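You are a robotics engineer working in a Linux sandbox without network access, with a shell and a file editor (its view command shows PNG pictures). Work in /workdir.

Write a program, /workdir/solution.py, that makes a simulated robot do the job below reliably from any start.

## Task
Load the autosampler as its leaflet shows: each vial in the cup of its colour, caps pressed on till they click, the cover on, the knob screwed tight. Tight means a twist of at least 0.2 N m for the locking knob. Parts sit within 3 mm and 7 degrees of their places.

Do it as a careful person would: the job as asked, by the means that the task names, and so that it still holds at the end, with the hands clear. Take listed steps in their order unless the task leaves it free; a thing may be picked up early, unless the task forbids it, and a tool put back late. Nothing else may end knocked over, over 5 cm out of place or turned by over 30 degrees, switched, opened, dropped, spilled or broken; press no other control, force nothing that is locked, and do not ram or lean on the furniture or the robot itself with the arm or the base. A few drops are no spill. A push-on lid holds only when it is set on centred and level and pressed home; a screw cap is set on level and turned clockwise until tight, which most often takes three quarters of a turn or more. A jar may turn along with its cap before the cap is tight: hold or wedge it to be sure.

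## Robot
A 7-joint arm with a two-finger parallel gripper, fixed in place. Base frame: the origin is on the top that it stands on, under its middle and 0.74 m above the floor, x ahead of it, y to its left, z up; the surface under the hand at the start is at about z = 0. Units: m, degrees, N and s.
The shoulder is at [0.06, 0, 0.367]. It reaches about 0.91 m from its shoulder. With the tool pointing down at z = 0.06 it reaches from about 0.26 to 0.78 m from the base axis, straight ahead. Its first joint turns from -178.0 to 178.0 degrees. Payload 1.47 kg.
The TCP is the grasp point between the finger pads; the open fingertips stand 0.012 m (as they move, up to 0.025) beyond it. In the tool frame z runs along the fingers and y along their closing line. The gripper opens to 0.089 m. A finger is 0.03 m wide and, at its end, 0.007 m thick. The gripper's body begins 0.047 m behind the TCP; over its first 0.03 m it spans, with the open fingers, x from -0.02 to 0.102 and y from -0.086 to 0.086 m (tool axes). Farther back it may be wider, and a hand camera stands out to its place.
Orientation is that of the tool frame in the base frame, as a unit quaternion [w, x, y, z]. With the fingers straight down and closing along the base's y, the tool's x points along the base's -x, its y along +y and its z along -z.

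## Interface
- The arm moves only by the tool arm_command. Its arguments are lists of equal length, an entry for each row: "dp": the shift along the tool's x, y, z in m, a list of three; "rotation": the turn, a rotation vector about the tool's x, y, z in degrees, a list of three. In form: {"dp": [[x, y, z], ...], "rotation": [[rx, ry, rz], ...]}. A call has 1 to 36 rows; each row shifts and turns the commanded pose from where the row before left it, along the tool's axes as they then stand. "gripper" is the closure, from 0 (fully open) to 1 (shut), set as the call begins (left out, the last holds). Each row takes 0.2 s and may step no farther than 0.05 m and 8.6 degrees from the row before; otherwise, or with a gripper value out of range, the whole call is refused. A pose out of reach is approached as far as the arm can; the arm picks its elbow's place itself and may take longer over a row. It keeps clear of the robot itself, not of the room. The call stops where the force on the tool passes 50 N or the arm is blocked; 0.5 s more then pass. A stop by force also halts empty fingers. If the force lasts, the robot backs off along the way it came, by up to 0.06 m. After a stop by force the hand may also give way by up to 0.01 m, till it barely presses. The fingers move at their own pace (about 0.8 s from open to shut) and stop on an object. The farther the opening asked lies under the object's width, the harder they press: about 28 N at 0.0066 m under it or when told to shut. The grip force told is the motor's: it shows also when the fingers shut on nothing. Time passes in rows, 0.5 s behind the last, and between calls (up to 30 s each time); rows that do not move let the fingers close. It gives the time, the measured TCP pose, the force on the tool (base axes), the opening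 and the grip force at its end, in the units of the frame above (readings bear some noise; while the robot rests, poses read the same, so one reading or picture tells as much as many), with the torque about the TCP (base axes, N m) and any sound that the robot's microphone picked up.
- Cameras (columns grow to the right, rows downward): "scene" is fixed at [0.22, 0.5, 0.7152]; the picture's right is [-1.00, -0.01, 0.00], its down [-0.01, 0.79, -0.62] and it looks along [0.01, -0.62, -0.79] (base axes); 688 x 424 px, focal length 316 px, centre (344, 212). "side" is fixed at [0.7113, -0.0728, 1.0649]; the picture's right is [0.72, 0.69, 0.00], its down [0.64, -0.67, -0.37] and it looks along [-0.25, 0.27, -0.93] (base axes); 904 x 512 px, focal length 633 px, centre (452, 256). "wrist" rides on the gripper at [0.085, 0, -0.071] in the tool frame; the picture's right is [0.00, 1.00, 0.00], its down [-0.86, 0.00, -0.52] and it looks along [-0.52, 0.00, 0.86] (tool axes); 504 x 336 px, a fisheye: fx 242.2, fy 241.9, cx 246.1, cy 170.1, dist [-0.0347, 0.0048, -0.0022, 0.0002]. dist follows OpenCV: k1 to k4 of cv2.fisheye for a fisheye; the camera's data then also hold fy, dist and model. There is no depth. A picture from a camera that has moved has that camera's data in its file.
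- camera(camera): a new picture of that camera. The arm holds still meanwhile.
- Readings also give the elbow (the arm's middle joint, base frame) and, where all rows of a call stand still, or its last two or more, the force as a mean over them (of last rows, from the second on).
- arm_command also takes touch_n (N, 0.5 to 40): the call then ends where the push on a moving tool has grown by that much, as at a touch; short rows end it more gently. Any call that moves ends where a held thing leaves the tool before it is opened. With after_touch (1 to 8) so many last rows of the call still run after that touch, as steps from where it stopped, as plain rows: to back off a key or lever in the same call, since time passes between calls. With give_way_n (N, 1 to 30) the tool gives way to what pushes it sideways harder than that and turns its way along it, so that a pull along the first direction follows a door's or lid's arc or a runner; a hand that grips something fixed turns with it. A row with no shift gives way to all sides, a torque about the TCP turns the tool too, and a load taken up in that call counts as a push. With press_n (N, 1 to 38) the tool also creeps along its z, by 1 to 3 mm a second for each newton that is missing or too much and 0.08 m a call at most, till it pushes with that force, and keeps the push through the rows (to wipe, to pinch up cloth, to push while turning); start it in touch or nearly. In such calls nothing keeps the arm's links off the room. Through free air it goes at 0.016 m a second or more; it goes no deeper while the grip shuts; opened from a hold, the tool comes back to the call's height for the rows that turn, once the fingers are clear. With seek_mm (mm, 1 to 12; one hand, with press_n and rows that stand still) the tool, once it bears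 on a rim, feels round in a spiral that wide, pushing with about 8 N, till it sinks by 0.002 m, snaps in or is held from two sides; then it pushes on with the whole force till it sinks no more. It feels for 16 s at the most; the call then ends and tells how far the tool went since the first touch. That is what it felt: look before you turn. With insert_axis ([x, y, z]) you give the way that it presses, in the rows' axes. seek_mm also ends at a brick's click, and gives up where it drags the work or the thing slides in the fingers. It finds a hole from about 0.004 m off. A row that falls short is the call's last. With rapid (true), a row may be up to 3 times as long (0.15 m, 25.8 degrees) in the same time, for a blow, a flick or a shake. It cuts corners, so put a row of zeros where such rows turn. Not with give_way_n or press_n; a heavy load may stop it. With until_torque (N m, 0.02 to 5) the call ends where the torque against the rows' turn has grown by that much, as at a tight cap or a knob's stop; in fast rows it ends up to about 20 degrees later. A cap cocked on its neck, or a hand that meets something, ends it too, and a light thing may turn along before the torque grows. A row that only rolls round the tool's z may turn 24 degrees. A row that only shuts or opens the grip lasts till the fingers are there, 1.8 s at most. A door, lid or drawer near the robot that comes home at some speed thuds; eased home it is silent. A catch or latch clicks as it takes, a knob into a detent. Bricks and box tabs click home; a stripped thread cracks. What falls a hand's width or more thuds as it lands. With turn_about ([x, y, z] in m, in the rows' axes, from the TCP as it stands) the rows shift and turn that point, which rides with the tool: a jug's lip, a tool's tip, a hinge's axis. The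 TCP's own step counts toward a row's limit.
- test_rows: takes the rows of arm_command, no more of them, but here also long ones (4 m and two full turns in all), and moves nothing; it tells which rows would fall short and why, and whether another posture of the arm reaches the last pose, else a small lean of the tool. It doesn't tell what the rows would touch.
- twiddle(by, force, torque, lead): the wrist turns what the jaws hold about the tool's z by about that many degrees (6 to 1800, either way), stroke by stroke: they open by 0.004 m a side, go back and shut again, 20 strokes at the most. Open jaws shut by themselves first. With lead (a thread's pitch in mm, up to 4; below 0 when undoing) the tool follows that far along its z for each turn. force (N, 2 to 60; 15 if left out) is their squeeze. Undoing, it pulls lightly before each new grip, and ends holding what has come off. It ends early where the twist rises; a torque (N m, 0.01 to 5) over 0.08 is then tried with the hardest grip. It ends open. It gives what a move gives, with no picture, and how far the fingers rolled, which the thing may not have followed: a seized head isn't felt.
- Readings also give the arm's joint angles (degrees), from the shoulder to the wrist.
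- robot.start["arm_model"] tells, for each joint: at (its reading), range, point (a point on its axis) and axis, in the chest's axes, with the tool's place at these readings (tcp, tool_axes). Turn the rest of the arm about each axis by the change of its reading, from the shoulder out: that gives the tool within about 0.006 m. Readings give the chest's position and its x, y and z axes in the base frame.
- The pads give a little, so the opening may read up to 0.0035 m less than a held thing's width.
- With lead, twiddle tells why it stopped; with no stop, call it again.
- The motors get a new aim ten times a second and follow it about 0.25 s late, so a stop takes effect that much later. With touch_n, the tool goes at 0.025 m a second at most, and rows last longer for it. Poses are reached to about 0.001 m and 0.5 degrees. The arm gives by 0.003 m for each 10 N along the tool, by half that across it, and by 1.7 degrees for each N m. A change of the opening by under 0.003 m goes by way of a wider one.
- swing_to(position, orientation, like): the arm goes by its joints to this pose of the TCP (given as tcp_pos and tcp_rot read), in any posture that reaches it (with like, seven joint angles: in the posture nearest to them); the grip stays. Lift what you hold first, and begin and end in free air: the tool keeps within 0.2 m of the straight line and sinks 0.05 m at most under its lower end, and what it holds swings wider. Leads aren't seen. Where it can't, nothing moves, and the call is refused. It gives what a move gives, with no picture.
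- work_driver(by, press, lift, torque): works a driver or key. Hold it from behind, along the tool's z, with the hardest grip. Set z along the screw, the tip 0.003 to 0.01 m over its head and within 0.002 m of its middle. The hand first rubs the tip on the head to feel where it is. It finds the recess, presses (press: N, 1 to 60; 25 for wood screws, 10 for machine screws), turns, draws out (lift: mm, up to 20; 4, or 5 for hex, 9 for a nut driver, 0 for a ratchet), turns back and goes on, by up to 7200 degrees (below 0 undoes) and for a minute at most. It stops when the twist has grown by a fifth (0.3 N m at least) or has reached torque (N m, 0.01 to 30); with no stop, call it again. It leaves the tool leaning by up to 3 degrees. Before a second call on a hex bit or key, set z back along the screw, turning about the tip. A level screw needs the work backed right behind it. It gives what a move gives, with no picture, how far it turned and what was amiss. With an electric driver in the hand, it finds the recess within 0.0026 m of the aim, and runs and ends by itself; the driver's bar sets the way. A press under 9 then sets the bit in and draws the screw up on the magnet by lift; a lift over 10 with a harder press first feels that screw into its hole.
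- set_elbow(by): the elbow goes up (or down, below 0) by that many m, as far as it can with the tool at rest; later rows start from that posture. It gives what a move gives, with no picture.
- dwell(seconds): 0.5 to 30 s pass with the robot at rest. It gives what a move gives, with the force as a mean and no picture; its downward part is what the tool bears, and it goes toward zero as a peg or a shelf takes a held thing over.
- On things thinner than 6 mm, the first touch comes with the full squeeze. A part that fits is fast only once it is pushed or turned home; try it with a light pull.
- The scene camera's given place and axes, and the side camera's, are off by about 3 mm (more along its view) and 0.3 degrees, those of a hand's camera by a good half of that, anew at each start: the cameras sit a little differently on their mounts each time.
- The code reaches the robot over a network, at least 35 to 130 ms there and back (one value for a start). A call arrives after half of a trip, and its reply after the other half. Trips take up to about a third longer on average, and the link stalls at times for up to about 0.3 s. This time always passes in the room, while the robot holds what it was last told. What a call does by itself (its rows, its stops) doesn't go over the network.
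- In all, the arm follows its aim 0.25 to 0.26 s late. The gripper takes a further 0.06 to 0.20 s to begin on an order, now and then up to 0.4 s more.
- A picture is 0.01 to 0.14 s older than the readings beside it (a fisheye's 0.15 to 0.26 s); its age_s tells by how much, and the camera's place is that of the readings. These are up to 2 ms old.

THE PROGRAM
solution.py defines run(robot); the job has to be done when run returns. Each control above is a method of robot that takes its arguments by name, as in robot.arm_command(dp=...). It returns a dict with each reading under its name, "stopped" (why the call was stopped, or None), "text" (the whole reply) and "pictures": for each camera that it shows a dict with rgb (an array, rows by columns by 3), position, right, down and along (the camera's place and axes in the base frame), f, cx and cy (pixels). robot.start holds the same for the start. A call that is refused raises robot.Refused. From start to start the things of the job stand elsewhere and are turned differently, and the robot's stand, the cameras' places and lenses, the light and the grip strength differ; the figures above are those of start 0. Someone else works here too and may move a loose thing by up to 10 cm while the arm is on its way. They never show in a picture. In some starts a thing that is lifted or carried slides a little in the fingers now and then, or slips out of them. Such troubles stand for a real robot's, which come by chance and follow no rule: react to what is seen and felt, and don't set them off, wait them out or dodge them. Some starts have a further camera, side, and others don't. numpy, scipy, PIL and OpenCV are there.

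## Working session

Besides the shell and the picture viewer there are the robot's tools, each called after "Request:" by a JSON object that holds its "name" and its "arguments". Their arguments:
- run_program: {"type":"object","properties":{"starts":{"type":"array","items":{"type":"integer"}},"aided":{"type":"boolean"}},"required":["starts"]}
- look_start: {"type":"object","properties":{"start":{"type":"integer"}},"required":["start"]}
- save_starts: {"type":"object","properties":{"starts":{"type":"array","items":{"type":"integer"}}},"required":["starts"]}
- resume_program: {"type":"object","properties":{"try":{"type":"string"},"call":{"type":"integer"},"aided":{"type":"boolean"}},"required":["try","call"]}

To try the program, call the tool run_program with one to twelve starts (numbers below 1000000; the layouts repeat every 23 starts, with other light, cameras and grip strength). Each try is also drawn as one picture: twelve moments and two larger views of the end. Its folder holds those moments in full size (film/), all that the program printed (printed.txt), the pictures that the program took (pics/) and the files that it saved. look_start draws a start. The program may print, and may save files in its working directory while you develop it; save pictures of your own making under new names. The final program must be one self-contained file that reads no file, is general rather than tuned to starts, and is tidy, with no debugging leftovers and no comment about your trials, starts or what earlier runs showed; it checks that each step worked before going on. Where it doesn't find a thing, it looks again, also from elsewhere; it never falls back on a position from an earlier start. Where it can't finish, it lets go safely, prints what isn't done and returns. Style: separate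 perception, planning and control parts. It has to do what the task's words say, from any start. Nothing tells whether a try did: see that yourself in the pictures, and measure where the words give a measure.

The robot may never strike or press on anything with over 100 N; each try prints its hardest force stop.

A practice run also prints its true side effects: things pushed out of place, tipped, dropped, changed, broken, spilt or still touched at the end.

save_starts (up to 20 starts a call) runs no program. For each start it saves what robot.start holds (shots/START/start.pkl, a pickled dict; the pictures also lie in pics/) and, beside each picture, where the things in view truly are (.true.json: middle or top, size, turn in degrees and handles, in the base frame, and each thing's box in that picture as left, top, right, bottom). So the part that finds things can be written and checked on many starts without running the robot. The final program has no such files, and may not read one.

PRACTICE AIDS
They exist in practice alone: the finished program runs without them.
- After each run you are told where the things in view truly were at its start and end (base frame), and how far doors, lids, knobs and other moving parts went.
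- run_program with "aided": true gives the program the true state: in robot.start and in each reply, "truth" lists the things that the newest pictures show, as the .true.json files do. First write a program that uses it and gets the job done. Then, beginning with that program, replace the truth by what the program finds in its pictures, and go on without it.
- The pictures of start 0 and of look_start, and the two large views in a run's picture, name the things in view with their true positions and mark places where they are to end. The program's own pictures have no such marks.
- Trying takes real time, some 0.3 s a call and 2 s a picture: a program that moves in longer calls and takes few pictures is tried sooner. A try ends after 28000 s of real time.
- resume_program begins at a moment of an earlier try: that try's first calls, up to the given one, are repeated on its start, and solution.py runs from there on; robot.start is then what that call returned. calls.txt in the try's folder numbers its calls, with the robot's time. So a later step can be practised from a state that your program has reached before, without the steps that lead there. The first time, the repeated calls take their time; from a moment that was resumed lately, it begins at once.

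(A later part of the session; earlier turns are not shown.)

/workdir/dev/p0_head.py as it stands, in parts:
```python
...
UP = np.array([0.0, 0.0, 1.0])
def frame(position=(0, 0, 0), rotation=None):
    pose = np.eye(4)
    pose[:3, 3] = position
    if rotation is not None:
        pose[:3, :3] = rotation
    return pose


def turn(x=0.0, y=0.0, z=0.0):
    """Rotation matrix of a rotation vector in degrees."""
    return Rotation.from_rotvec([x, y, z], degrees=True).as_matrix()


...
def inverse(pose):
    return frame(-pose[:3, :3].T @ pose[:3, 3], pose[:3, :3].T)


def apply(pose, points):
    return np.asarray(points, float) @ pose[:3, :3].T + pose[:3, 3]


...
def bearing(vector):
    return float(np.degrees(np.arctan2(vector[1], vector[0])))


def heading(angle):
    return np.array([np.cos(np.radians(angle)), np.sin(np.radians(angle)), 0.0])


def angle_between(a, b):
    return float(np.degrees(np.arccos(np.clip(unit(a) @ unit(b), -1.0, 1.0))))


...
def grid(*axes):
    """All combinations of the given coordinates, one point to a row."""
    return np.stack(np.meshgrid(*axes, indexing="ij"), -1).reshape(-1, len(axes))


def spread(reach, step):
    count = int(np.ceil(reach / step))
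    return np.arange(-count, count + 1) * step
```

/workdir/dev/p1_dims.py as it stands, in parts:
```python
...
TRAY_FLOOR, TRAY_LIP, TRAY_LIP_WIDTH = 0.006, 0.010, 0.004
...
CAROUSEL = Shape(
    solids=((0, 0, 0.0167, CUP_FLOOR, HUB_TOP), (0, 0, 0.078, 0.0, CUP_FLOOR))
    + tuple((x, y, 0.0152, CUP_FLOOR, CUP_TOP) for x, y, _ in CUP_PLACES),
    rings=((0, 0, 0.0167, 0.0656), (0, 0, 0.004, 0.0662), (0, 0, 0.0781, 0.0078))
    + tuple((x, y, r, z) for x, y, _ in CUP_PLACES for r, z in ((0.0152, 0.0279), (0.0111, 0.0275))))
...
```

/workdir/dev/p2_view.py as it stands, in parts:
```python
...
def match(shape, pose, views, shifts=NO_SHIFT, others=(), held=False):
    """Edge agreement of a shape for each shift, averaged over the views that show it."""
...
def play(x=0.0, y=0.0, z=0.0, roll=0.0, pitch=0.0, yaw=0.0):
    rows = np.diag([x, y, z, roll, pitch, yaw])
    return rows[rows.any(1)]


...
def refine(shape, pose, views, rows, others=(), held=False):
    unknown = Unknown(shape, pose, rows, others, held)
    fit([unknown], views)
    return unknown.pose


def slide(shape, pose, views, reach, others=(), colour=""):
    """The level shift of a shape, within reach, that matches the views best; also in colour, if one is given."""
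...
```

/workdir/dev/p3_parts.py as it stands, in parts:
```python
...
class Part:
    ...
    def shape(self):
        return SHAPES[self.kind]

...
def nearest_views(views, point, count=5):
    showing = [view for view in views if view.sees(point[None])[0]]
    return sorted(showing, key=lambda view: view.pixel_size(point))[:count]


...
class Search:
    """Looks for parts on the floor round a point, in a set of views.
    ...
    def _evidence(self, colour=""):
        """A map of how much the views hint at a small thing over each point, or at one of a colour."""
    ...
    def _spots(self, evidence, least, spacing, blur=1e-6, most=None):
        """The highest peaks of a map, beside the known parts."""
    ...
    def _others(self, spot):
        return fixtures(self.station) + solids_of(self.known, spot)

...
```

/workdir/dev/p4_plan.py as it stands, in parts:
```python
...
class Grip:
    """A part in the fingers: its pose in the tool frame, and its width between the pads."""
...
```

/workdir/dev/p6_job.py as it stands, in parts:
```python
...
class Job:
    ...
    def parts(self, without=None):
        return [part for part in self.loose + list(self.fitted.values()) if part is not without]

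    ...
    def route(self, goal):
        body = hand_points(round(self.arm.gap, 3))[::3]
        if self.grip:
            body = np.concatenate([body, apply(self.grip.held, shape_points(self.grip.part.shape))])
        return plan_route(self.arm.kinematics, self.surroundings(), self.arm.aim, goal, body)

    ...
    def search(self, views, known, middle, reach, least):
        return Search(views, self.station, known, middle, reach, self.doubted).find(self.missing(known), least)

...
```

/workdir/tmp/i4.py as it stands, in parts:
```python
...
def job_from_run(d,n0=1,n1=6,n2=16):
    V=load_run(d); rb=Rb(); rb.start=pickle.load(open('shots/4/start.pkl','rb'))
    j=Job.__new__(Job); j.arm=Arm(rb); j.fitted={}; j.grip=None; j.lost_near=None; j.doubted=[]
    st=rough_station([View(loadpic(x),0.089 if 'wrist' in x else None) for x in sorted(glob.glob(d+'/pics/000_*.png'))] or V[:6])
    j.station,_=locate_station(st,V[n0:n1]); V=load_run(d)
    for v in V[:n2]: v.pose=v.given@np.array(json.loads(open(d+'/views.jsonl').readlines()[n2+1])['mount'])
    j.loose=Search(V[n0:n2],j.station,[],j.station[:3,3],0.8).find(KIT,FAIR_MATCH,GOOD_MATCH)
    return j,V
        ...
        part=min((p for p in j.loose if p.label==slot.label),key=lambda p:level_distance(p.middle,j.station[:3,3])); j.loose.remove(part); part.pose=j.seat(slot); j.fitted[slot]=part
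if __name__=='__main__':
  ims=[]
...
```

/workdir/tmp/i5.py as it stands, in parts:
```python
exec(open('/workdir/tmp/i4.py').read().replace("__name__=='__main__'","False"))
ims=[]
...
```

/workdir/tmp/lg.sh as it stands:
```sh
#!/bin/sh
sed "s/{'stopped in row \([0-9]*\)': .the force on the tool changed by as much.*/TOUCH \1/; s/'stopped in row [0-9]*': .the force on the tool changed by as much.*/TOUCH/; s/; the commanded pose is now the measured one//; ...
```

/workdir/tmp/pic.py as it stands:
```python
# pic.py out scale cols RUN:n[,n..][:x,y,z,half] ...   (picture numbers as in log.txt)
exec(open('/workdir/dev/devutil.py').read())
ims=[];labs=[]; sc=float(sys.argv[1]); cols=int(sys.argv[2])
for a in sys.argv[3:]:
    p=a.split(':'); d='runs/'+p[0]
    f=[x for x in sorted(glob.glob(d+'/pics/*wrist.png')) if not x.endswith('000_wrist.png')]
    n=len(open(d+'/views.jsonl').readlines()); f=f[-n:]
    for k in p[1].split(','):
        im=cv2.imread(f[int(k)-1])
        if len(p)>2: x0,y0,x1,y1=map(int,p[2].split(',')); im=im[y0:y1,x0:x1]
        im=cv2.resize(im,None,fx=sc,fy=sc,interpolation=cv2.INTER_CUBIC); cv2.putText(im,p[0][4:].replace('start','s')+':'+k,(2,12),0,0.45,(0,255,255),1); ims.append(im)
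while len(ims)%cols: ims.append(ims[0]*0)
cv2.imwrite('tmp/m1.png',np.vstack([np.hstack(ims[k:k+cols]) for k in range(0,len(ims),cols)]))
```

View /workdir/tmp/m1.png

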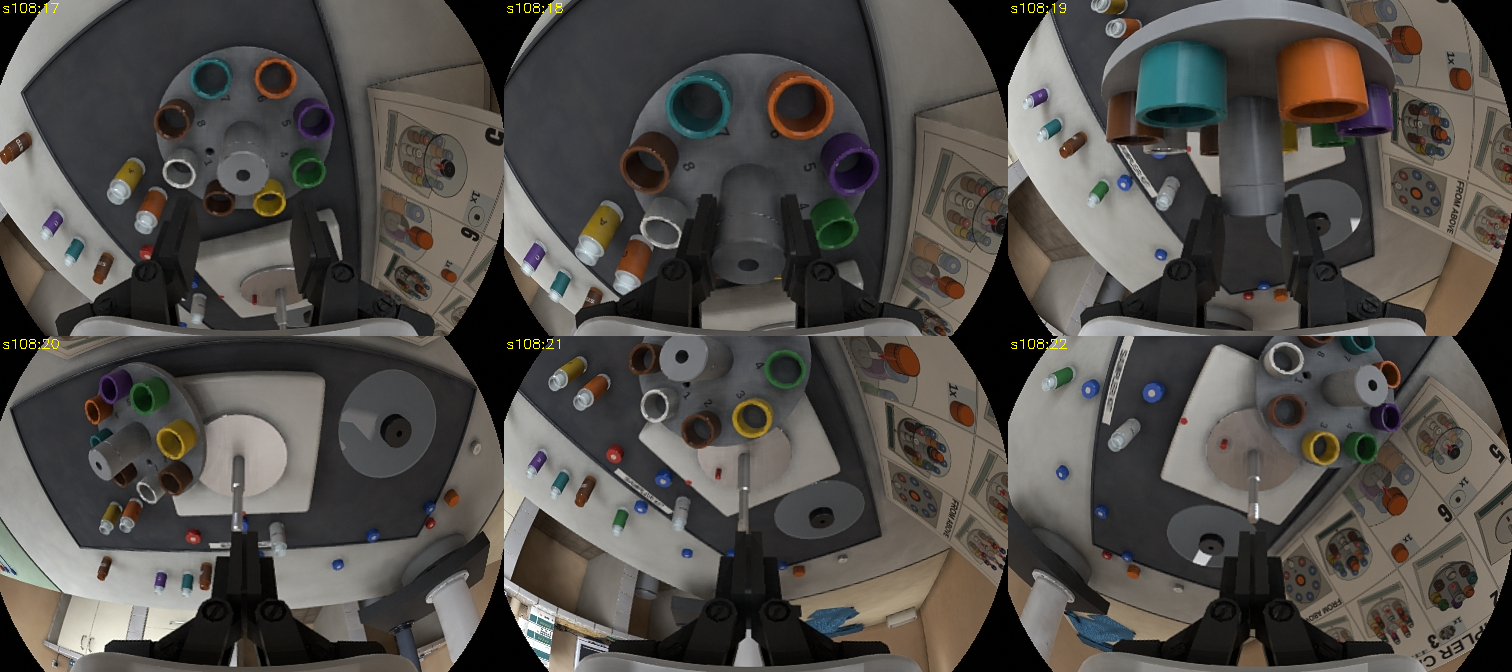

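```bash
cd /workdir && ls runs/027_start108 runs/027_start108/film; sed -n '42,45p' runs/027_start108/calls.txt | cut -c1-600; grep -h "^held" runs/02[0-7]*/log.txt | grep -v " cap " | awk '{ $1=$1; print }' | python3 -c "
import sys,re
for l in sys.stdin:
    m=re.search(r'd \[(.*?)\] rot \[(.*?)\] score (.*)',l); d=[float(x) for x in m.group(1).split()]; r=[float(x) for x in m.group(2).split()]
    if max(map(abs,d))>3 or max(map(abs,r))>5 or float(m.group(3))<0.25: print(l.strip())
" | head -40; grep -h "^held carousel" runs/0*/log.txt | wc -l
```

```text
runs/027_start108:
calls.txt
film
film.png
log.txt
pics
printed.txt
solution.py
views.jsonl

runs/027_start108/film:
00_0s.png
01_21s.png
02_37s.png
03_61s.png
04_83s.png
05_124s.png
06_175s.png
07_209s.png
08_274s.png
09_333s.png
10_406s.png
11_477s.png
42 130.3 s arm_command
43 130.4 s camera
44 131.7 s arm_command
45 136.1 s arm_command
held white vial was [-0.7 0.2 49.4] d [-10.5 -0.2 -6.7] rot [-0. -3.2 -0. ] score 0.54
held carousel was [28. 0.2 58. ] d [2.5 0.1 4.1] rot [ 0.4 -0.7 0.7] score 0.67
held carousel was [-7.7 -0.1 59.2] d [-0.8 -0.2 -0.1] rot [-0. -1.1 0.2] score 0.22
held carousel was [-0.7 0. 58.3] d [-0.9 -0.1 6.4] rot [-0. -0.9 0.9] score 0.44
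held carousel was [ 0.3 0.2 58. ] d [-0.3 0.3 3.7] rot [ 0. -0.4 0.3] score 0.72
held white vial was [-1. 0.2 50.4] d [ 7. 0.4 -1.7] rot [0. 6.8 0. ] score 0.69
held white vial was [-0.8 0.6 49.3] d [ 6.6 0.2 -2.6] rot [-0. 5.1 0. ] score 0.66
held white vial was [-0.7 0.2 49.2] d [ 7.3 -0.1 -2.5] rot [-0. 5.9 -0. ] score 0.65
held carousel was [-15.3 0.4 60.4] d [-2.2 -0.2 6.6] rot [ 0.1 -0.9 -0.2] score 0.71
held white vial was [-0. 0.3 49.7] d [ 7.5 0.1 -3.3] rot [-0. 5.5 0. ] score 0.65
held white vial was [-0.6 -0.1 49.7] d [ 7.2 0.3 -2. ] rot [-0. 6.8 -0. ] score 0.67
held white vial was [ 0. 0. 50.4] d [ 6.7 0.1 -1.7] rot [-0. 7.4 -0. ] score 0.70
held white vial was [-0.5 0. 49.7] d [ 6.9 0.4 -1.4] rot [0. 8. 0.] score 0.63
held white vial was [-0.8 0. 49.8] d [ 7.6 0.4 -2.2] rot [ 0. 6.7 -0. ] score 0.62
held orange knob was [-0.4 0. 29. ] d [-3.4 0. 2.5] rot [ 0. -4. -0.] score 0.51
held carousel was [-1.1 0.3 58.7] d [ 6.5 0.2 -0.3] rot [-0. 0.3 0.1] score 0.07
39
```

View /workdir/runs/027_start108/film.png

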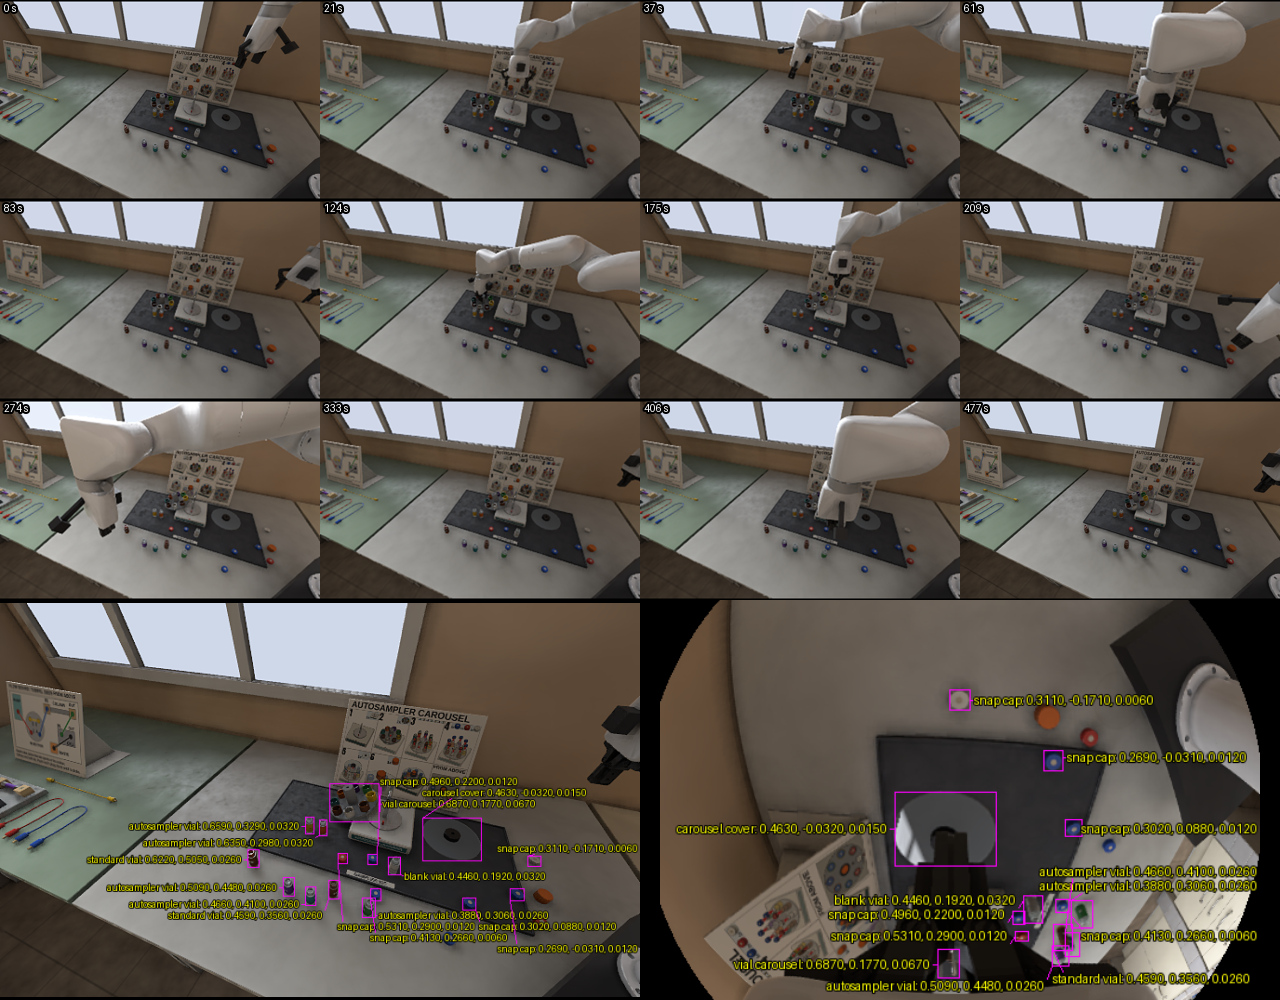

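```bash
cd /workdir && export OMP_NUM_THREADS=1; cat > tmp/i8.py <<'EOF'
exec(open('/workdir/tmp/i4.py').read().replace("__name__=='__main__'","False"))
j,V=job_from_run('runs/027_start108'); part=[p for p in j.loose if p.kind=='carousel'][0]; j.loose.remove(part)
start=V[17].tool; goal=V[18].tool; held=inverse(start)@part.pose
j.grip=Grip(part,held,0.0323); j.arm.aim=start; j.arm.reading=dict(j.arm.reading,finger_gap=0.031)
for t in j.route(goal):
    foot=apply(inverse(j.station),(t@held)[:3,3]); print(np.round(foot*1e3), 'rim gap %.0f  over %.0f'%((np.hypot(*foot[:2])-0.082)*1e3,(foot[2]-0.144)*1e3))
EOF
python3 tmp/i8.py
```

```text
[-191.   23.   10.] rim gap 111  over -134
[-191.   23.   14.] rim gap 111  over -130
[-191.   23.   20.] rim gap 111  over -124
[-191.   23.   28.] rim gap 111  over -116
[-191.   23.   39.] rim gap 111  over -105
[-191.   23.   52.] rim gap 111  over -92
[-191.   23.   69.] rim gap 111  over -75
[-191.   23.   85.] rim gap 111  over -59
[-191.   23.   96.] rim gap 111  over -48
[-183.   23.  104.] rim gap 102  over -40
[-172.   23.  115.] rim gap 92  over -29
[-158.   22.  129.] rim gap 78  over -15
[-140.   21.  147.] rim gap 59  over 3
[-115.   19.  169.] rim gap 35  over 25
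[-81.  15. 171.] rim gap 1  over 27
[-55.  11. 171.] rim gap -26  over 27
[-34.   7. 171.] rim gap -47  over 27
[-19.   4. 170.] rim gap -62  over 26
[ -8.   2. 168.] rim gap -73  over 24
[ -0.  -0. 166.] rim gap -82  over 22
[ -0.  -0. 159.] rim gap -82  over 15
[ -0.  -0. 155.] rim gap -82  over 11
[ -0.  -0. 151.] rim gap -82  over 7
```

```bash
cd /workdir && sh tmp/lg.sh runs/027_start109 190 | grep "INJECT DROP\|^near\|all over\|TROUBLE\|^SLOT.*cap\|^hover.*cap\|^picked.*cap\|^survey" | cut -c1-150; sh tmp/lg.sh runs/027_start109 190 | sed -n '/^SLOT carousel/,/TROUBLE/p' | head -14;  sh tmp/lg.sh runs/027_start104 190 | sed -n '/^SLOT orange knob/,$p' | grep -v "^ #" | cut -c1-150
```

```text
survey [('white vial', 0.59), ('brown vial', 0.59), ('orange vial', 0.58), ('purple vial', 0.57), ('teal vial', 0.57)] []
TROUBLE the fingers did not close on it
near [('carousel', np.float64(0.86), 0.0, array([0.7174, 0.1681, 0.039 ]))]
SLOT white cap at cup 1
hover white cap was [ 273.4 -171.7 0. ] d [-0. -0.2 0. ] rot [0. 0. 0.] score 0.78
picked white cap was [ 273.4 -171.8 0. ] d [ 0.1 -0.3 -0. ] rot [ -0. 0. -157.8] score 0.72
INJECT DROP white cap [ 274. -171. 60.]
TROUBLE it slipped out of the fingers
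SLOT white cap at cup 1
near []
hover white cap was [539.9 93.8 100. ] d [ 6. 3.7 12. ] rot [-124.2 -130.3 0. ] score 0.45
TROUBLE it is not where it was
SLOT white cap at cup 1
near []
all over [('white cap', 0.75, 0.0)] []
hover white cap was [ 273.8 -170.6 0. ] d [-0.2 -0.3 0. ] rot [0. 0. 0.] score 0.83
picked white cap was [ 273.6 -170.9 0. ] d [ 0.1 -0.3 -0. ] rot [ -0. 0. -149.9] score 0.78
SLOT red cap at cup 2
hover red cap was [317. 129.1 0. ] d [ 0. -0.5 0. ] rot [0. 0. 0.] score 0.90
picked red cap was [317. 128.6 0. ] d [-0.1 0.2 -0. ] rot [ -0. -0. -149.6] score 0.81
INJECT DROP red cap [318. 128. 105.]
TROUBLE it slipped out of the fingers
SLOT red cap at cup 2
near [('red cap', 0.54, 0.0, array([0.3128, 0.0904, 0.006 ]))]
hover red cap was [312.8 90.4 0. ] d [ 0.5 -0. 12. ] rot [180. 0. 0.] score 0.74
hover red cap was [313.2 90.4 12. ] d [-0.1 -0.1 0. ] rot [0. 0. 0.] score 0.89
picked red cap was [313.1 90.3 12. ] d [-0.1 -0.1 -0. ] rot [ -0. -0. -37.2] score 0.77
hover red cap was [512.4 320.1 12. ] d [0.2 0. 0. ] rot [0. 0. 0.] score 0.93
picked red cap was [512.6 320.1 12. ] d [ 0.2 -0.2 -0. ] rot [ 0. 0. -172.3] score 0.91
hover red cap was [511.1 327.3 11.8] d [0.9 4.5 0. ] rot [-0. 0. 0.6] score 0.85
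hover red cap was [511.9 331.8 11.8] d [-0.1 -0.3 0. ] rot [-0. -0. -0.3] score 0.85
picked red cap was [511.8 331.5 11.8] d [ 0.9 -0.1 -0. ] rot [0. 0. 1.3] score 0.50
hover red cap was [511.8 321. 0. ] d [1.7 0. 0. ] rot [0. 0. 0.] score 0.92
picked red cap was [513.5 321. 0. ] d [ 0.1 -0.2 -0. ] rot [ -0. -0. -37.4] score 0.84
SLOT blue cap at cup 3
hover blue cap was [462.1 177.4 6. ] d [0.9 0.2 0. ] rot [0. 0. 0.] score 0.85
picked blue cap was [463. 177.6 6. ] d [-0.2 -0.2 -0. ] rot [ 0. -0. -45.] score 0.71
INJECT DROP blue cap [497. 126. 200.]
TROUBLE it slipped out of the fingers
SLOT blue cap at cup 3
near [('blue cap', 0.37, 90.0, array([0.5211, 0.1851, 0.0178]))]
TROUBLE it is not where it was
SLOT blue cap at cup 3
near [('blue cap', 0.75, 0.0, array([0.5166, 0.1878, 0.012 ]))]
hover blue cap was [488.4 216.3 6. ] d [-0.4 -0. 0. ] rot [0. 0. 0.] score 0.87
picked blue cap was [488.1 216.2 6. ] d [-0.2 -0.2 -0. ] rot [ -0. 0. 135.3] score 0.77
hover blue cap was [441.6 249.2 0. ] d [-0.2 -0.4 0. ] rot [0. 0. 0.] score 0.91
picked blue cap was [441.3 248.8 0. ] d [ 0.1 -0.2 -0. ] rot [0. 0. 0.] score 0.82
SLOT blue cap at cup 4
hover blue cap was [380.6 162.5 0. ] d [ 0. -0.1 0. ] rot [0. 0. 0.] score 0.90
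picked blue cap was [380.6 162.4 0. ] d [-0.1 -0.1 -0. ] rot [ 0. 0. 135.] score 0.80
SLOT blue cap at cup 5
hover blue cap was [341.1 33.9 6. ] d [ 0.2 -0.4 0. ] rot [0. 0. 0.] score 0.89
picked blue cap was [341.2 33.5 6. ] d [ 0. -0.1 -0. ] rot [ -0. 0. -172.4] score 0.85
SLOT blue cap at cup 6
hover blue cap was [ 211.3 -156.4 0. ] d [0. 0.1 0. ] rot [0. 0. 0.] score 0.93
picked blue cap was [ 211.3 -156.3 0. ] d [0.4 0.4 0. ] rot [ -0. 0. 135.1] score 0.79
hover blue cap was [ 313.1 -272.6 0. ] d [-0.3 -0.2 0. ] rot [0. 0. 0.] score 0.92
picked blue cap was [ 312.9 -272.7 0. ] d [0.6 0.6 0. ] rot [0. 0. 0.1] score 0.70
INJECT DROP blue cap [ 391. -249. 200.]
TROUBLE it slipped out of the fingers
SLOT blue cap at cup 6
near [('blue cap', 0.24, 90.0, array([ 0.4895, -0.0344, 0.0208]))]
TROUBLE it is not where it was
SLOT blue cap at cup 6
near []
hover blue cap was [516.6 187.8 6. ] d [-0.4 -0.2 12. ] rot [180. 0. 0.] score 0.82
hover blue cap was [516.2 187.6 18. ] d [4. 1.4 0. ] rot [0. 0. 0.] score 0.77
hover blue cap was [520.1 189. 18. ] d [-3.2 -1.3 0. ] rot [0. 0. 0.] score 0.87
TROUBLE it is not where it was
SLOT blue cap at cup 6
near [('blue cap', 0.73, 0.0, array([0.5165, 0.1878, 0.012 ]))]
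hover blue cap was [516.5 187.8 6. ] d [-0.4 -0.6 12. ] rot [180. 0. 0.] score 0.80
hover blue cap was [516.2 187.1 18. ] d [0.8 0.7 0. ] rot [0. 0. 0.] score 0.84
picked blue cap was [517. 187.8 18. ] d [-0.1 0.3 0. ] rot [ 0. -0. 22.8] score 0.94
hover blue cap was [614.5 274.8 17.8] d [ 2.3 -3. 0. ] rot [ 0. 0. -0.3] score 0.74
hover blue cap was [616.7 271.8 17.8] d [-0.5 0.1 0. ] rot [-0. -0. -0.1] score 0.73
picked blue cap was [616.3 271.9 17.8] d [-0.2 0.3 0. ] rot [-0. -0. -1.4] score 0.53
hover blue cap was [526.6 335.7 0. ] d [-1.6 -0.8 0. ] rot [0. 0. 0.] score 0.90
picked blue cap was [525. 334.9 0. ] d [-0.1 0.1 -0. ] rot [ 0. -0. -52.4] score 0.83
SLOT blue cap at cup 7
all over [] [('cap', 'blue')]
all over [] [('cap', 'blue')]
all over [] [('cap', 'blue')]
SLOT carousel
 #35 109.2 n1 {'gripper': 0.446} -> [ 340.6 -235.8 241.5] r-57 t-0.1 F [ 0.2 0.1 -0.2] g48.7/0 q3=-13 
 #36 115.2 n27 -> [745.4 180.3 133.6] r8 t-0.0 F [-0. 0.1 0.1] g48.7/0 q3=13 
 #37 picture 17 rerr [-0.3 -0.8 0.3] pose-aim [-0.1 0.3 0.2]
hover carousel was [745.8 179.5 6. ] d [-0.3 -0.1 0. ] rot [0. 0. 0.1] score 0.86
 #38 117.2 n7 -> [745.4 179.1 110.6] r8 t-0.0 F [-0.1 -0.1 -0.5] g48.7/0 q3=12 
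 #39 120.4 n13 {'touch_n': 4.0} -> [745.6 179.4 64.5] r8 t-0.0 F [-0.1 0. 0. ] g48.7/0 q3=12 
 #40 121.7 n1 {'gripper': 1.0} -> [745.6 179.4 64.5] r8 t-0.0 F [-0.2 0.1 0.1] g0.0/19 q3=12 
 #41 123.1 n1 {'gripper': 0.453} -> [745.6 179.5 64.5] r8 t-0.0 F [ 0.1 -0.2 -0.3] g48.7/0 q3=12 
 #42 125.8 n11 -> [746.1 178.8 134.8] r8 t-0.0 F [-0.2 0.2 -0.2] g48.7/0 q3=12 
TROUBLE the fingers did not close on it
SLOT carousel
 #43 130.0 n18 -> [745.2 178.3 179.9] r-60 t-0.1 F [ 0.1 0.1 -0.1] g48.7/0 q3=2 
 #44 picture 18 rerr [-0.2 -0.7 -0.1] pose-aim [ 0. -0.3 -0.7]
SLOT orange knob
hover orange knob was [ 238. -207.5 6. ] d [-0.3 -1. 0. ] rot [0. 0. 0.] score 0.88
picked orange knob was [ 237.8 -208.5 6. ] d [ 0. 0.3 -0. ] rot [ 0. -0. 172.3] score 0.74
hover orange knob was [ 327.3 -258. 6. ] d [-0.3 1.2 0. ] rot [0. 0. 0.] score 0.86
picked orange knob was [ 327. -256.8 6. ] d [ 0.1 0.1 -0. ] rot [-0. -0. -0.] score 0.56
INJECT DROP orange knob [ 327. -257. 117.]
TROUBLE it slipped out of the fingers
SLOT orange knob
near [('orange knob', 0.76, 0.0, array([ 0.3177, -0.2653, 0.016 ]))]
hover orange knob was [ 317.7 -265.3 6. ] d [-0.8 -0.1 0. ] rot [0. 0. 0.] score 0.89
picked orange knob was [ 316.9 -265.4 6. ] d [ 0.3 0.3 -0. ] rot [ -0. 0. 134.8] score 0.55
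held orange knob was [-0.4 0. 29. ] d [-3.4 0. 2.5] rot [ 0. -4. -0.] score 0.51
 before 0.42
seated orange knob was [512.4 -17.7 132. ] d [ 0.8 -0.1 0. ] rot [0. 0. 0.] score 0.79
```

```bash
cd /workdir && cat tmp/f4.py | head -40; grep -l "left the tool" runs/*/log.txt | tr '\n' ' '; echo; grep "^held carousel" runs/0*/log.txt | python3 -c "
import sys,re
for l in sys.stdin:
    m=re.search(r'd \[(.*?)\] rot \[(.*?)\] score (.*)',l); d=[float(x) for x in m.group(1).split()]
    if max(map(abs,d))>2.5: print(l.strip()[5:])
"
```

```text
# true slides of held parts and true moves of loose parts
exec(open('/workdir/dev/devutil.py').read())
for d in sys.argv[1:]:
    meta=[json.loads(l) for l in open(d+'/views.jsonl')]
    f=[x for x in sorted(glob.glob(d+'/pics/*wrist.json')) if not x.endswith('000_wrist.json')][-len(meta):]
    prev=None; out=[]; n=0; last=None
    for k,(m,x) in enumerate(zip(meta,f)):
        if not m.get('truth'): continue
        p=json.load(open(x)); p['rgb']=np.zeros((2,2,3)); t=View(p,m['gap']).tool
        cur=None
        for o in m['truth']:
            if 'centre' not in o: continue
            l=apply(inverse(t),o['centre'])
            if abs(l[1])<0.004 and abs(l[0])<0.03 and 0<l[2]<0.05 and m['gap']<(0.028 if o['size'][0]<0.06 else 0.043) and (cur is None or l[2]<cur[1][2]): cur=(o['name'],l,o['tilt'])
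        if cur and prev and cur[0]==prev[0]:
            n+=1
            if np.linalg.norm(cur[1]-prev[1])>0.0019 or abs(cur[2]-prev[2])>2: out.append(f'p{k+1} {cur[0]} d{np.round((cur[1]-prev[1])*1e3,1)} tilt {prev[2]}->{cur[2]}')
        prev=cur
        if last:
            gone=[o for o in last if 'centre' in o and o['centre'][2]<0.045 and not any('centre' in q and np.linalg.norm(np.subtract(q['centre'],o['centre']))<0.005 for q in m['truth'])]
            new=[o for o in m['truth'] if 'centre' in o and o['centre'][2]<0.045 and not any('centre' in q and np.linalg.norm(np.subtract(q['centre'],o['centre']))<0.005 for q in last)]
            for g in gone:
                for q in new:
                    if g['name']==q['name'] and level_distance(g['centre'],q['centre'])<0.12 and len(last)==len(m['truth']): out.append(f"p{k+1} MOVED {g['name']} {level_distance(g['centre'],q['centre'])*1e3:.0f}mm tilt{q['tilt']}")
        last=m['truth']
    print(d[5:],n,'carries;','; '.join(out))
runs/020_start3/log.txt runs/021_start47/log.txt runs/021_start48/log.txt runs/025_start111/log.txt runs/026_start103/log.txt runs/026_start108/log.txt runs/026_start110/log.txt runs/026_start111/log.txt runs/027_start108/log.txt 
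020_start3/log.txt:held carousel was [28.   0.2 58. ] d [2.5 0.1 4.1] rot [ 0.4 -0.7  0.7] score 0.67
020_start4/log.txt:held carousel was [-0.7  0.  58.3] d [-0.9 -0.1  6.4] rot [-0.  -0.9  0.9] score 0.44
021_start48/log.txt:held carousel was [ 0.3  0.2 58. ] d [-0.3  0.3  3.7] rot [ 0.  -0.4  0.3] score 0.72
021_start62/log.txt:held carousel was [-15.3   0.4  60.4] d [-2.2 -0.2  6.6] rot [ 0.1 -0.9 -0.2] score 0.71
027_start108/log.txt:held carousel was [-1.1  0.3 58.7] d [ 6.5  0.2 -0.3] rot [-0.   0.3  0.1] score 0.07
```

```bash
cd /workdir && OMP_NUM_THREADS=1 python3 tmp/f4.py runs/020_start3 runs/020_start4 runs/021_start47 runs/021_start48 runs/021_start62 runs/025_start103 runs/025_start108 runs/025_start110 runs/025_start111 runs/027_start108 2>&1 | cut -c1-420; grep -h -B3 "left the tool" runs/02[0-7]*/log.txt | grep "left the tool\|picked" | sed 's/  */ /g' | cut -c1-170
```

```text
020_start3 22 carries; p18 vial carousel d[2.5 0.9 4.2] tilt 0->0; p49 snap cap d[-0.2  1.  -2.2] tilt 0->1; p63 MOVED snap cap 59mm tilt0
020_start4 7 carries; p23 vial carousel d[ 0.7 -0.2  7. ] tilt 0->0
021_start47 17 carries; p51 MOVED autosampler vial 117mm tilt0; p60 MOVED snap cap 61mm tilt0; p73 snap cap d[ 0.2  0.1 -0.4] tilt 3->17
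021_start48 26 carries; p20 vial carousel d[-0.8  0.1  3.7] tilt 0->1; p91 MOVED snap cap 108mm tilt180; p96 snap cap d[-0.7 -0.1  0.5] tilt 177->180; p107 MOVED snap cap 6mm tilt180; p112 MOVED snap cap 6mm tilt180; p118 MOVED snap cap 7mm tilt180; p125 MOVED snap cap 5mm tilt180; p137 snap cap d[ 0.3  0.5 -0.8] tilt 179->176; p145 snap cap d[ 2.1 -0.2  0.4] tilt 180->180; p149 MOVED snap cap 6mm tilt180; p157 MOVED
021_start62 16 carries; p18 MOVED vial carousel 57mm tilt0; p22 vial carousel d[-2.2  0.3  6.8] tilt 0->1; p69 MOVED snap cap 2mm tilt14; p70 snap cap d[-2.  -1.3  0.2] tilt 14->14
025_start103 18 carries; p61 MOVED snap cap 100mm tilt0; p75 snap cap d[ 1.3  0.  -0.7] tilt 4->21; p90 MOVED snap cap 29mm tilt0
025_start108 14 carries; p74 MOVED snap cap 26mm tilt0
025_start110 22 carries; p57 MOVED standard vial 83mm tilt90; p61 MOVED standard vial 11mm tilt0; p66 MOVED snap cap 72mm tilt0; p79 snap cap d[-2.1  0.1 -0.4] tilt 1->1; p80 snap cap d[ 0.2 -0.3 -0.8] tilt 1->29; p96 snap cap d[-0.6  0.3 -0.7] tilt 0->17
025_start111 21 carries; p57 snap cap d[-0.4  0.7 -2.8] tilt 1->2; p79 MOVED snap cap 57mm tilt180; p108 MOVED snap cap 7mm tilt90; p111 MOVED snap cap 2mm tilt0
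027_start108 1 carries; p19 vial carousel d[27.5 -1.8 20.2] tilt 0->57
 #297 657.2 arm_c n24 -> [ 33.5 355.9 88. ] r-4 t-30.0 F [-0.2 -0.1 -0.2] g0.0/19 q3=5 {'stopped in row 20': 'the held thing left the tool; the commanded pose is now the 
 #215 467.2 arm_c n23 -> [ 269.4 -254.2 47.5] r6 t-16.0 F [ 0.9 0.2 -0.2] g0.0/23 q3=-10 {'stopped in row 3': 'the held thing left the tool; the commanded pose is now the
picked blue cap was [194.5 -47.6 6. ] d [-2.2 0.4 0. ] rot [-0. 0. -0.] score 0.51
 #242 511.6 arm_c n31 -> [379.2 105.3 127.5] r-5 t-22.9 F [-0.3 1. -0.3] g0.0/19 q3=4 {'heard': 'thud', 'stopped in row 22': 'the held thing left the tool; the commanded 
picked blue cap was [612.9 137.1 18. ] d [ 0. 0.1 -0. ] rot [ 0. 0. -172.7] score 0.81
 #369 815.5 arm_c n36 -> [607.3 133.7 126.4] r-27 t39.3 F [ 0.6 -0.7 0.7] g0.0/21 q3=-1 {'stopped in row 15': 'the held thing left the tool; the commanded pose is now the
 #50 150.5 arm_c n18 -> [502.1 36.1 207. ] r28 t-0.6 F [-1.3 2.7 -1.6] g18.9/0 q3=30 {'heard': 'thud', 'stopped in row 9': 'the held thing left the tool; the commanded po
 #100 277.7 arm_c n18 -> [ 310.2 -174.7 162.3] r-2 t0.1 F [ 0.8 -0.4 0.9] g19.4/0 q3=-15 {'heard': 'thud', 'stopped in row 17': 'the held thing left the tool; the command
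 #44 132.5 arm_c n18 -> [492.3 -89.1 235.1] r21 t0.1 F [ 0.1 -0.3 0. ] g0.0/19 q3=-3 {'heard': 'thud', 'stopped in row 16': 'the held thing left the tool; the commanded p
 #126 339.6 arm_c n18 -> [412.9 62.8 176.4] r-55 t0.3 F [ 0.7 0.5 -0.4] g0.0/23 q3=39 {'heard': 'thud', 'stopped in row 13': 'the held thing left the tool; the commanded 
 #44 131.7 arm_c n3 -> [582.8 125.3 210.2] r9 t0.4 F [ 0.5 -0.2 0. ] g0.2/21 q3=10 {'stopped in row 1': 'the held thing left the tool; the commanded pose is now the measu
```

```bash
cd /workdir && python3 tmp/pic.py 3 2 027_start108:18,19:150,120,350,336
```

```text
(no output)
```

View /workdir/tmp/m1.png

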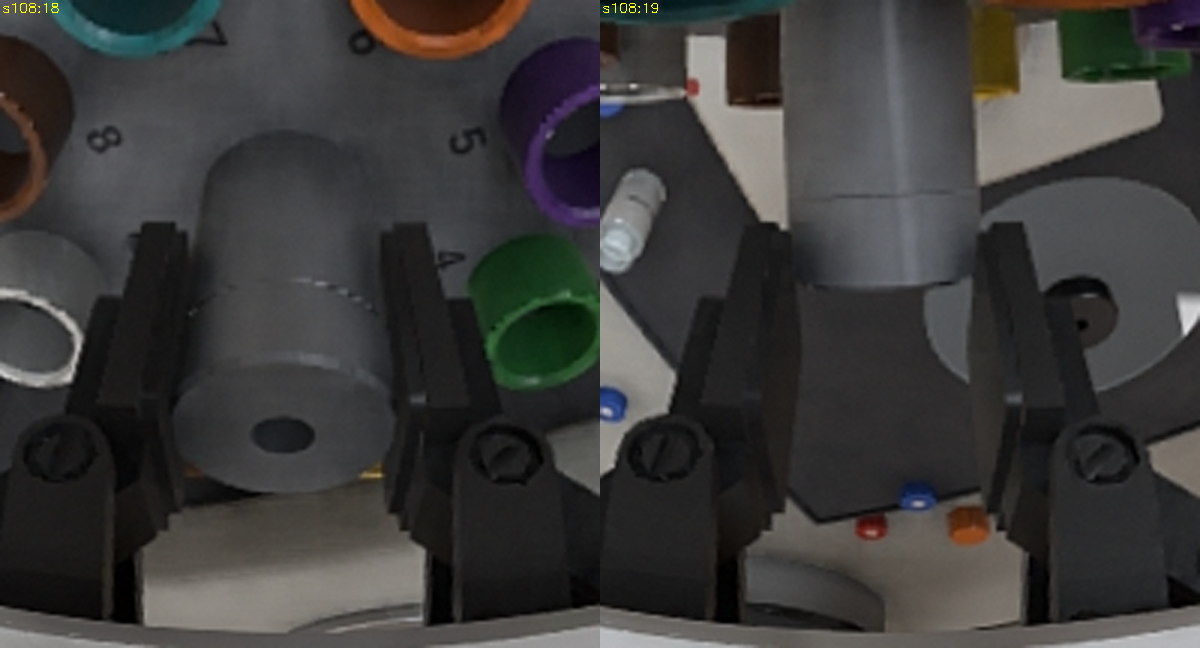

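```bash
cd /workdir && export OMP_NUM_THREADS=1; cat > tmp/i9.py <<'EOF'
exec(open('/workdir/tmp/i4.py').read().replace("__name__=='__main__'","False"))
j,V=job_from_run('runs/027_start108'); part=[p for p in j.loose if p.kind=='carousel'][0]; j.loose.remove(part)
meta=[json.loads(l) for l in open('runs/027_start108/views.jsonl')]
print([o for o in meta[21]['truth'] if 'vial carousel'==o['name']])
def propped(shape, spot, slant, way, yaw):
    return frame(spot + shape.radius * np.sin(np.radians(slant)) * UP, turn(*slant * heading(way + 90.0)) @ turn(z=yaw))
for views in (V[19:22],V[19:35]):
  S=Search(views,j.station,j.parts(),j.station[:3,3],0.24); ev=S._evidence()
  spots=S._spots(ev,0.1,0.04,blur=0.03,most=4); print(spots)
  for spot in spots[:2]:
    t=time.time(); vs=nearest_views(views,spot+0.03*UP); others=S._others(spot); res=[]
    away=bearing(spot-j.station[:3,3]); spot=spot*(1,1,0)+TRAY_FLOOR*UP
    for slant,way,yaw in grid([10,20,30],away+spread(40,20),np.arange(0,45,9.)):
        pose,score=slide(CAROUSEL,propped(CAROUSEL,spot,slant,way,yaw),vs,0.04,others); res.append((score,slant,way-away,yaw,pose))
    res.sort(key=lambda r:-r[0]); print('%.0fs'%(time.time()-t))
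    for r in res[:6]:
        pose=r[4]
        for _ in range(3): pose=refine(CAROUSEL,pose,vs,play(0.005,0.005,0.005,5,5,5),others)
        print(np.round(r[:4],2),'->',round(match(CAROUSEL,pose,vs,others=others)[0],2),apply(pose,0.033*UP),round(angle_between(pose[:3,2],UP),1))
EOF
python3 tmp/i9.py
```

```text
[{'name': 'vial carousel', 'centre': [0.687, 0.177, 0.067], 'size': [0.156, 0.156, 0.066], 'yaw': -128.0, 'tilt': 23, 'foot_top_z': [0.003, 0.131]}]
[array([0.6471, 0.2201, 0.006 ]), array([0.6871, 0.2241, 0.006 ]), array([0.7191, 0.1961, 0.006 ]), array([0.7271, 0.1561, 0.006 ])]
7s
[ 0.13 10.   40.   27.  ] -> 0.11 [0.6107 0.2661 0.0549] 8.6
[ 0.13 10.   20.   27.  ] -> 0.1 [0.6105 0.2657 0.0545] 11.6
[  0.13  20.   -40.     9.  ] -> 0.56 [0.6863 0.1794 0.067 ] 20.8
[ 0.12 10.    0.   27.  ] -> 0.1 [0.6114 0.2652 0.0551] 9.8
[ 0.12 20.   40.   36.  ] -> 0.12 [0.6353 0.2293 0.0628] 22.3
[ 0.12 20.    0.    0.  ] -> 0.14 [0.6689 0.2127 0.0639] 21.4
4s
[  0.17  20.   -40.     9.  ] -> 0.32 [0.6851 0.182  0.0666] 20.3
[  0.15  10.   -40.    27.  ] -> 0.13 [0.6913 0.1997 0.05  ] 12.8
[  0.14  20.   -40.    18.  ] -> 0.14 [0.6824 0.1856 0.0651] 22.7
[  0.13  20.   -20.    18.  ] -> 0.07 [0.6736 0.1881 0.0663] 20.4
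[ 0.13 10.    0.    9.  ] -> 0.14 [0.6839 0.1977 0.0507] 12.0
[ 0.13 10.    0.    0.  ] -> 0.13 [0.6926 0.1876 0.0533] 13.6
[array([0.6511, 0.2081, 0.006 ]), array([0.7271, 0.1561, 0.006 ]), array([0.7071, 0.1921, 0.006 ]), array([0.6431, 0.1681, 0.042 ])]
10s
[  0.4  20.  -20.    9. ] -> 0.81 [0.6864 0.1773 0.067 ] 23.1
[ 0.4 20.   0.   9. ] -> 0.81 [0.6863 0.1773 0.067 ] 23.1
[ 0.27 20.   20.    9.  ] -> 0.43 [0.6829 0.178  0.065 ] 21.6
[  0.26  20.   -40.     9.  ] -> 0.56 [0.6867 0.1773 0.0654] 20.6
[ 0.25 10.   20.    9.  ] -> 0.31 [0.682  0.1727 0.0539] 11.3
[ 0.25 10.    0.    9.  ] -> 0.35 [0.6824 0.1732 0.0562] 12.4
11s
[ 0.13 10.   40.    9.  ] -> 0.37 [0.6882 0.1749 0.0564] 16.2
[ 0.12 20.   40.    0.  ] -> 0.62 [0.6879 0.1771 0.0666] 22.3
[ 0.11 20.    0.    0.  ] -> 0.13 [0.7065 0.1355 0.0654] 20.4
[ 0.11 20.   20.   36.  ] -> 0.1 [0.7007 0.176  0.0632] 20.8
[ 0.11 20.    0.    9.  ] -> 0.11 [0.7081 0.1387 0.0657] 21.2
[  0.11  20.   -20.    36.  ] -> 0.13 [0.7075 0.1214 0.067 ] 20.2
```

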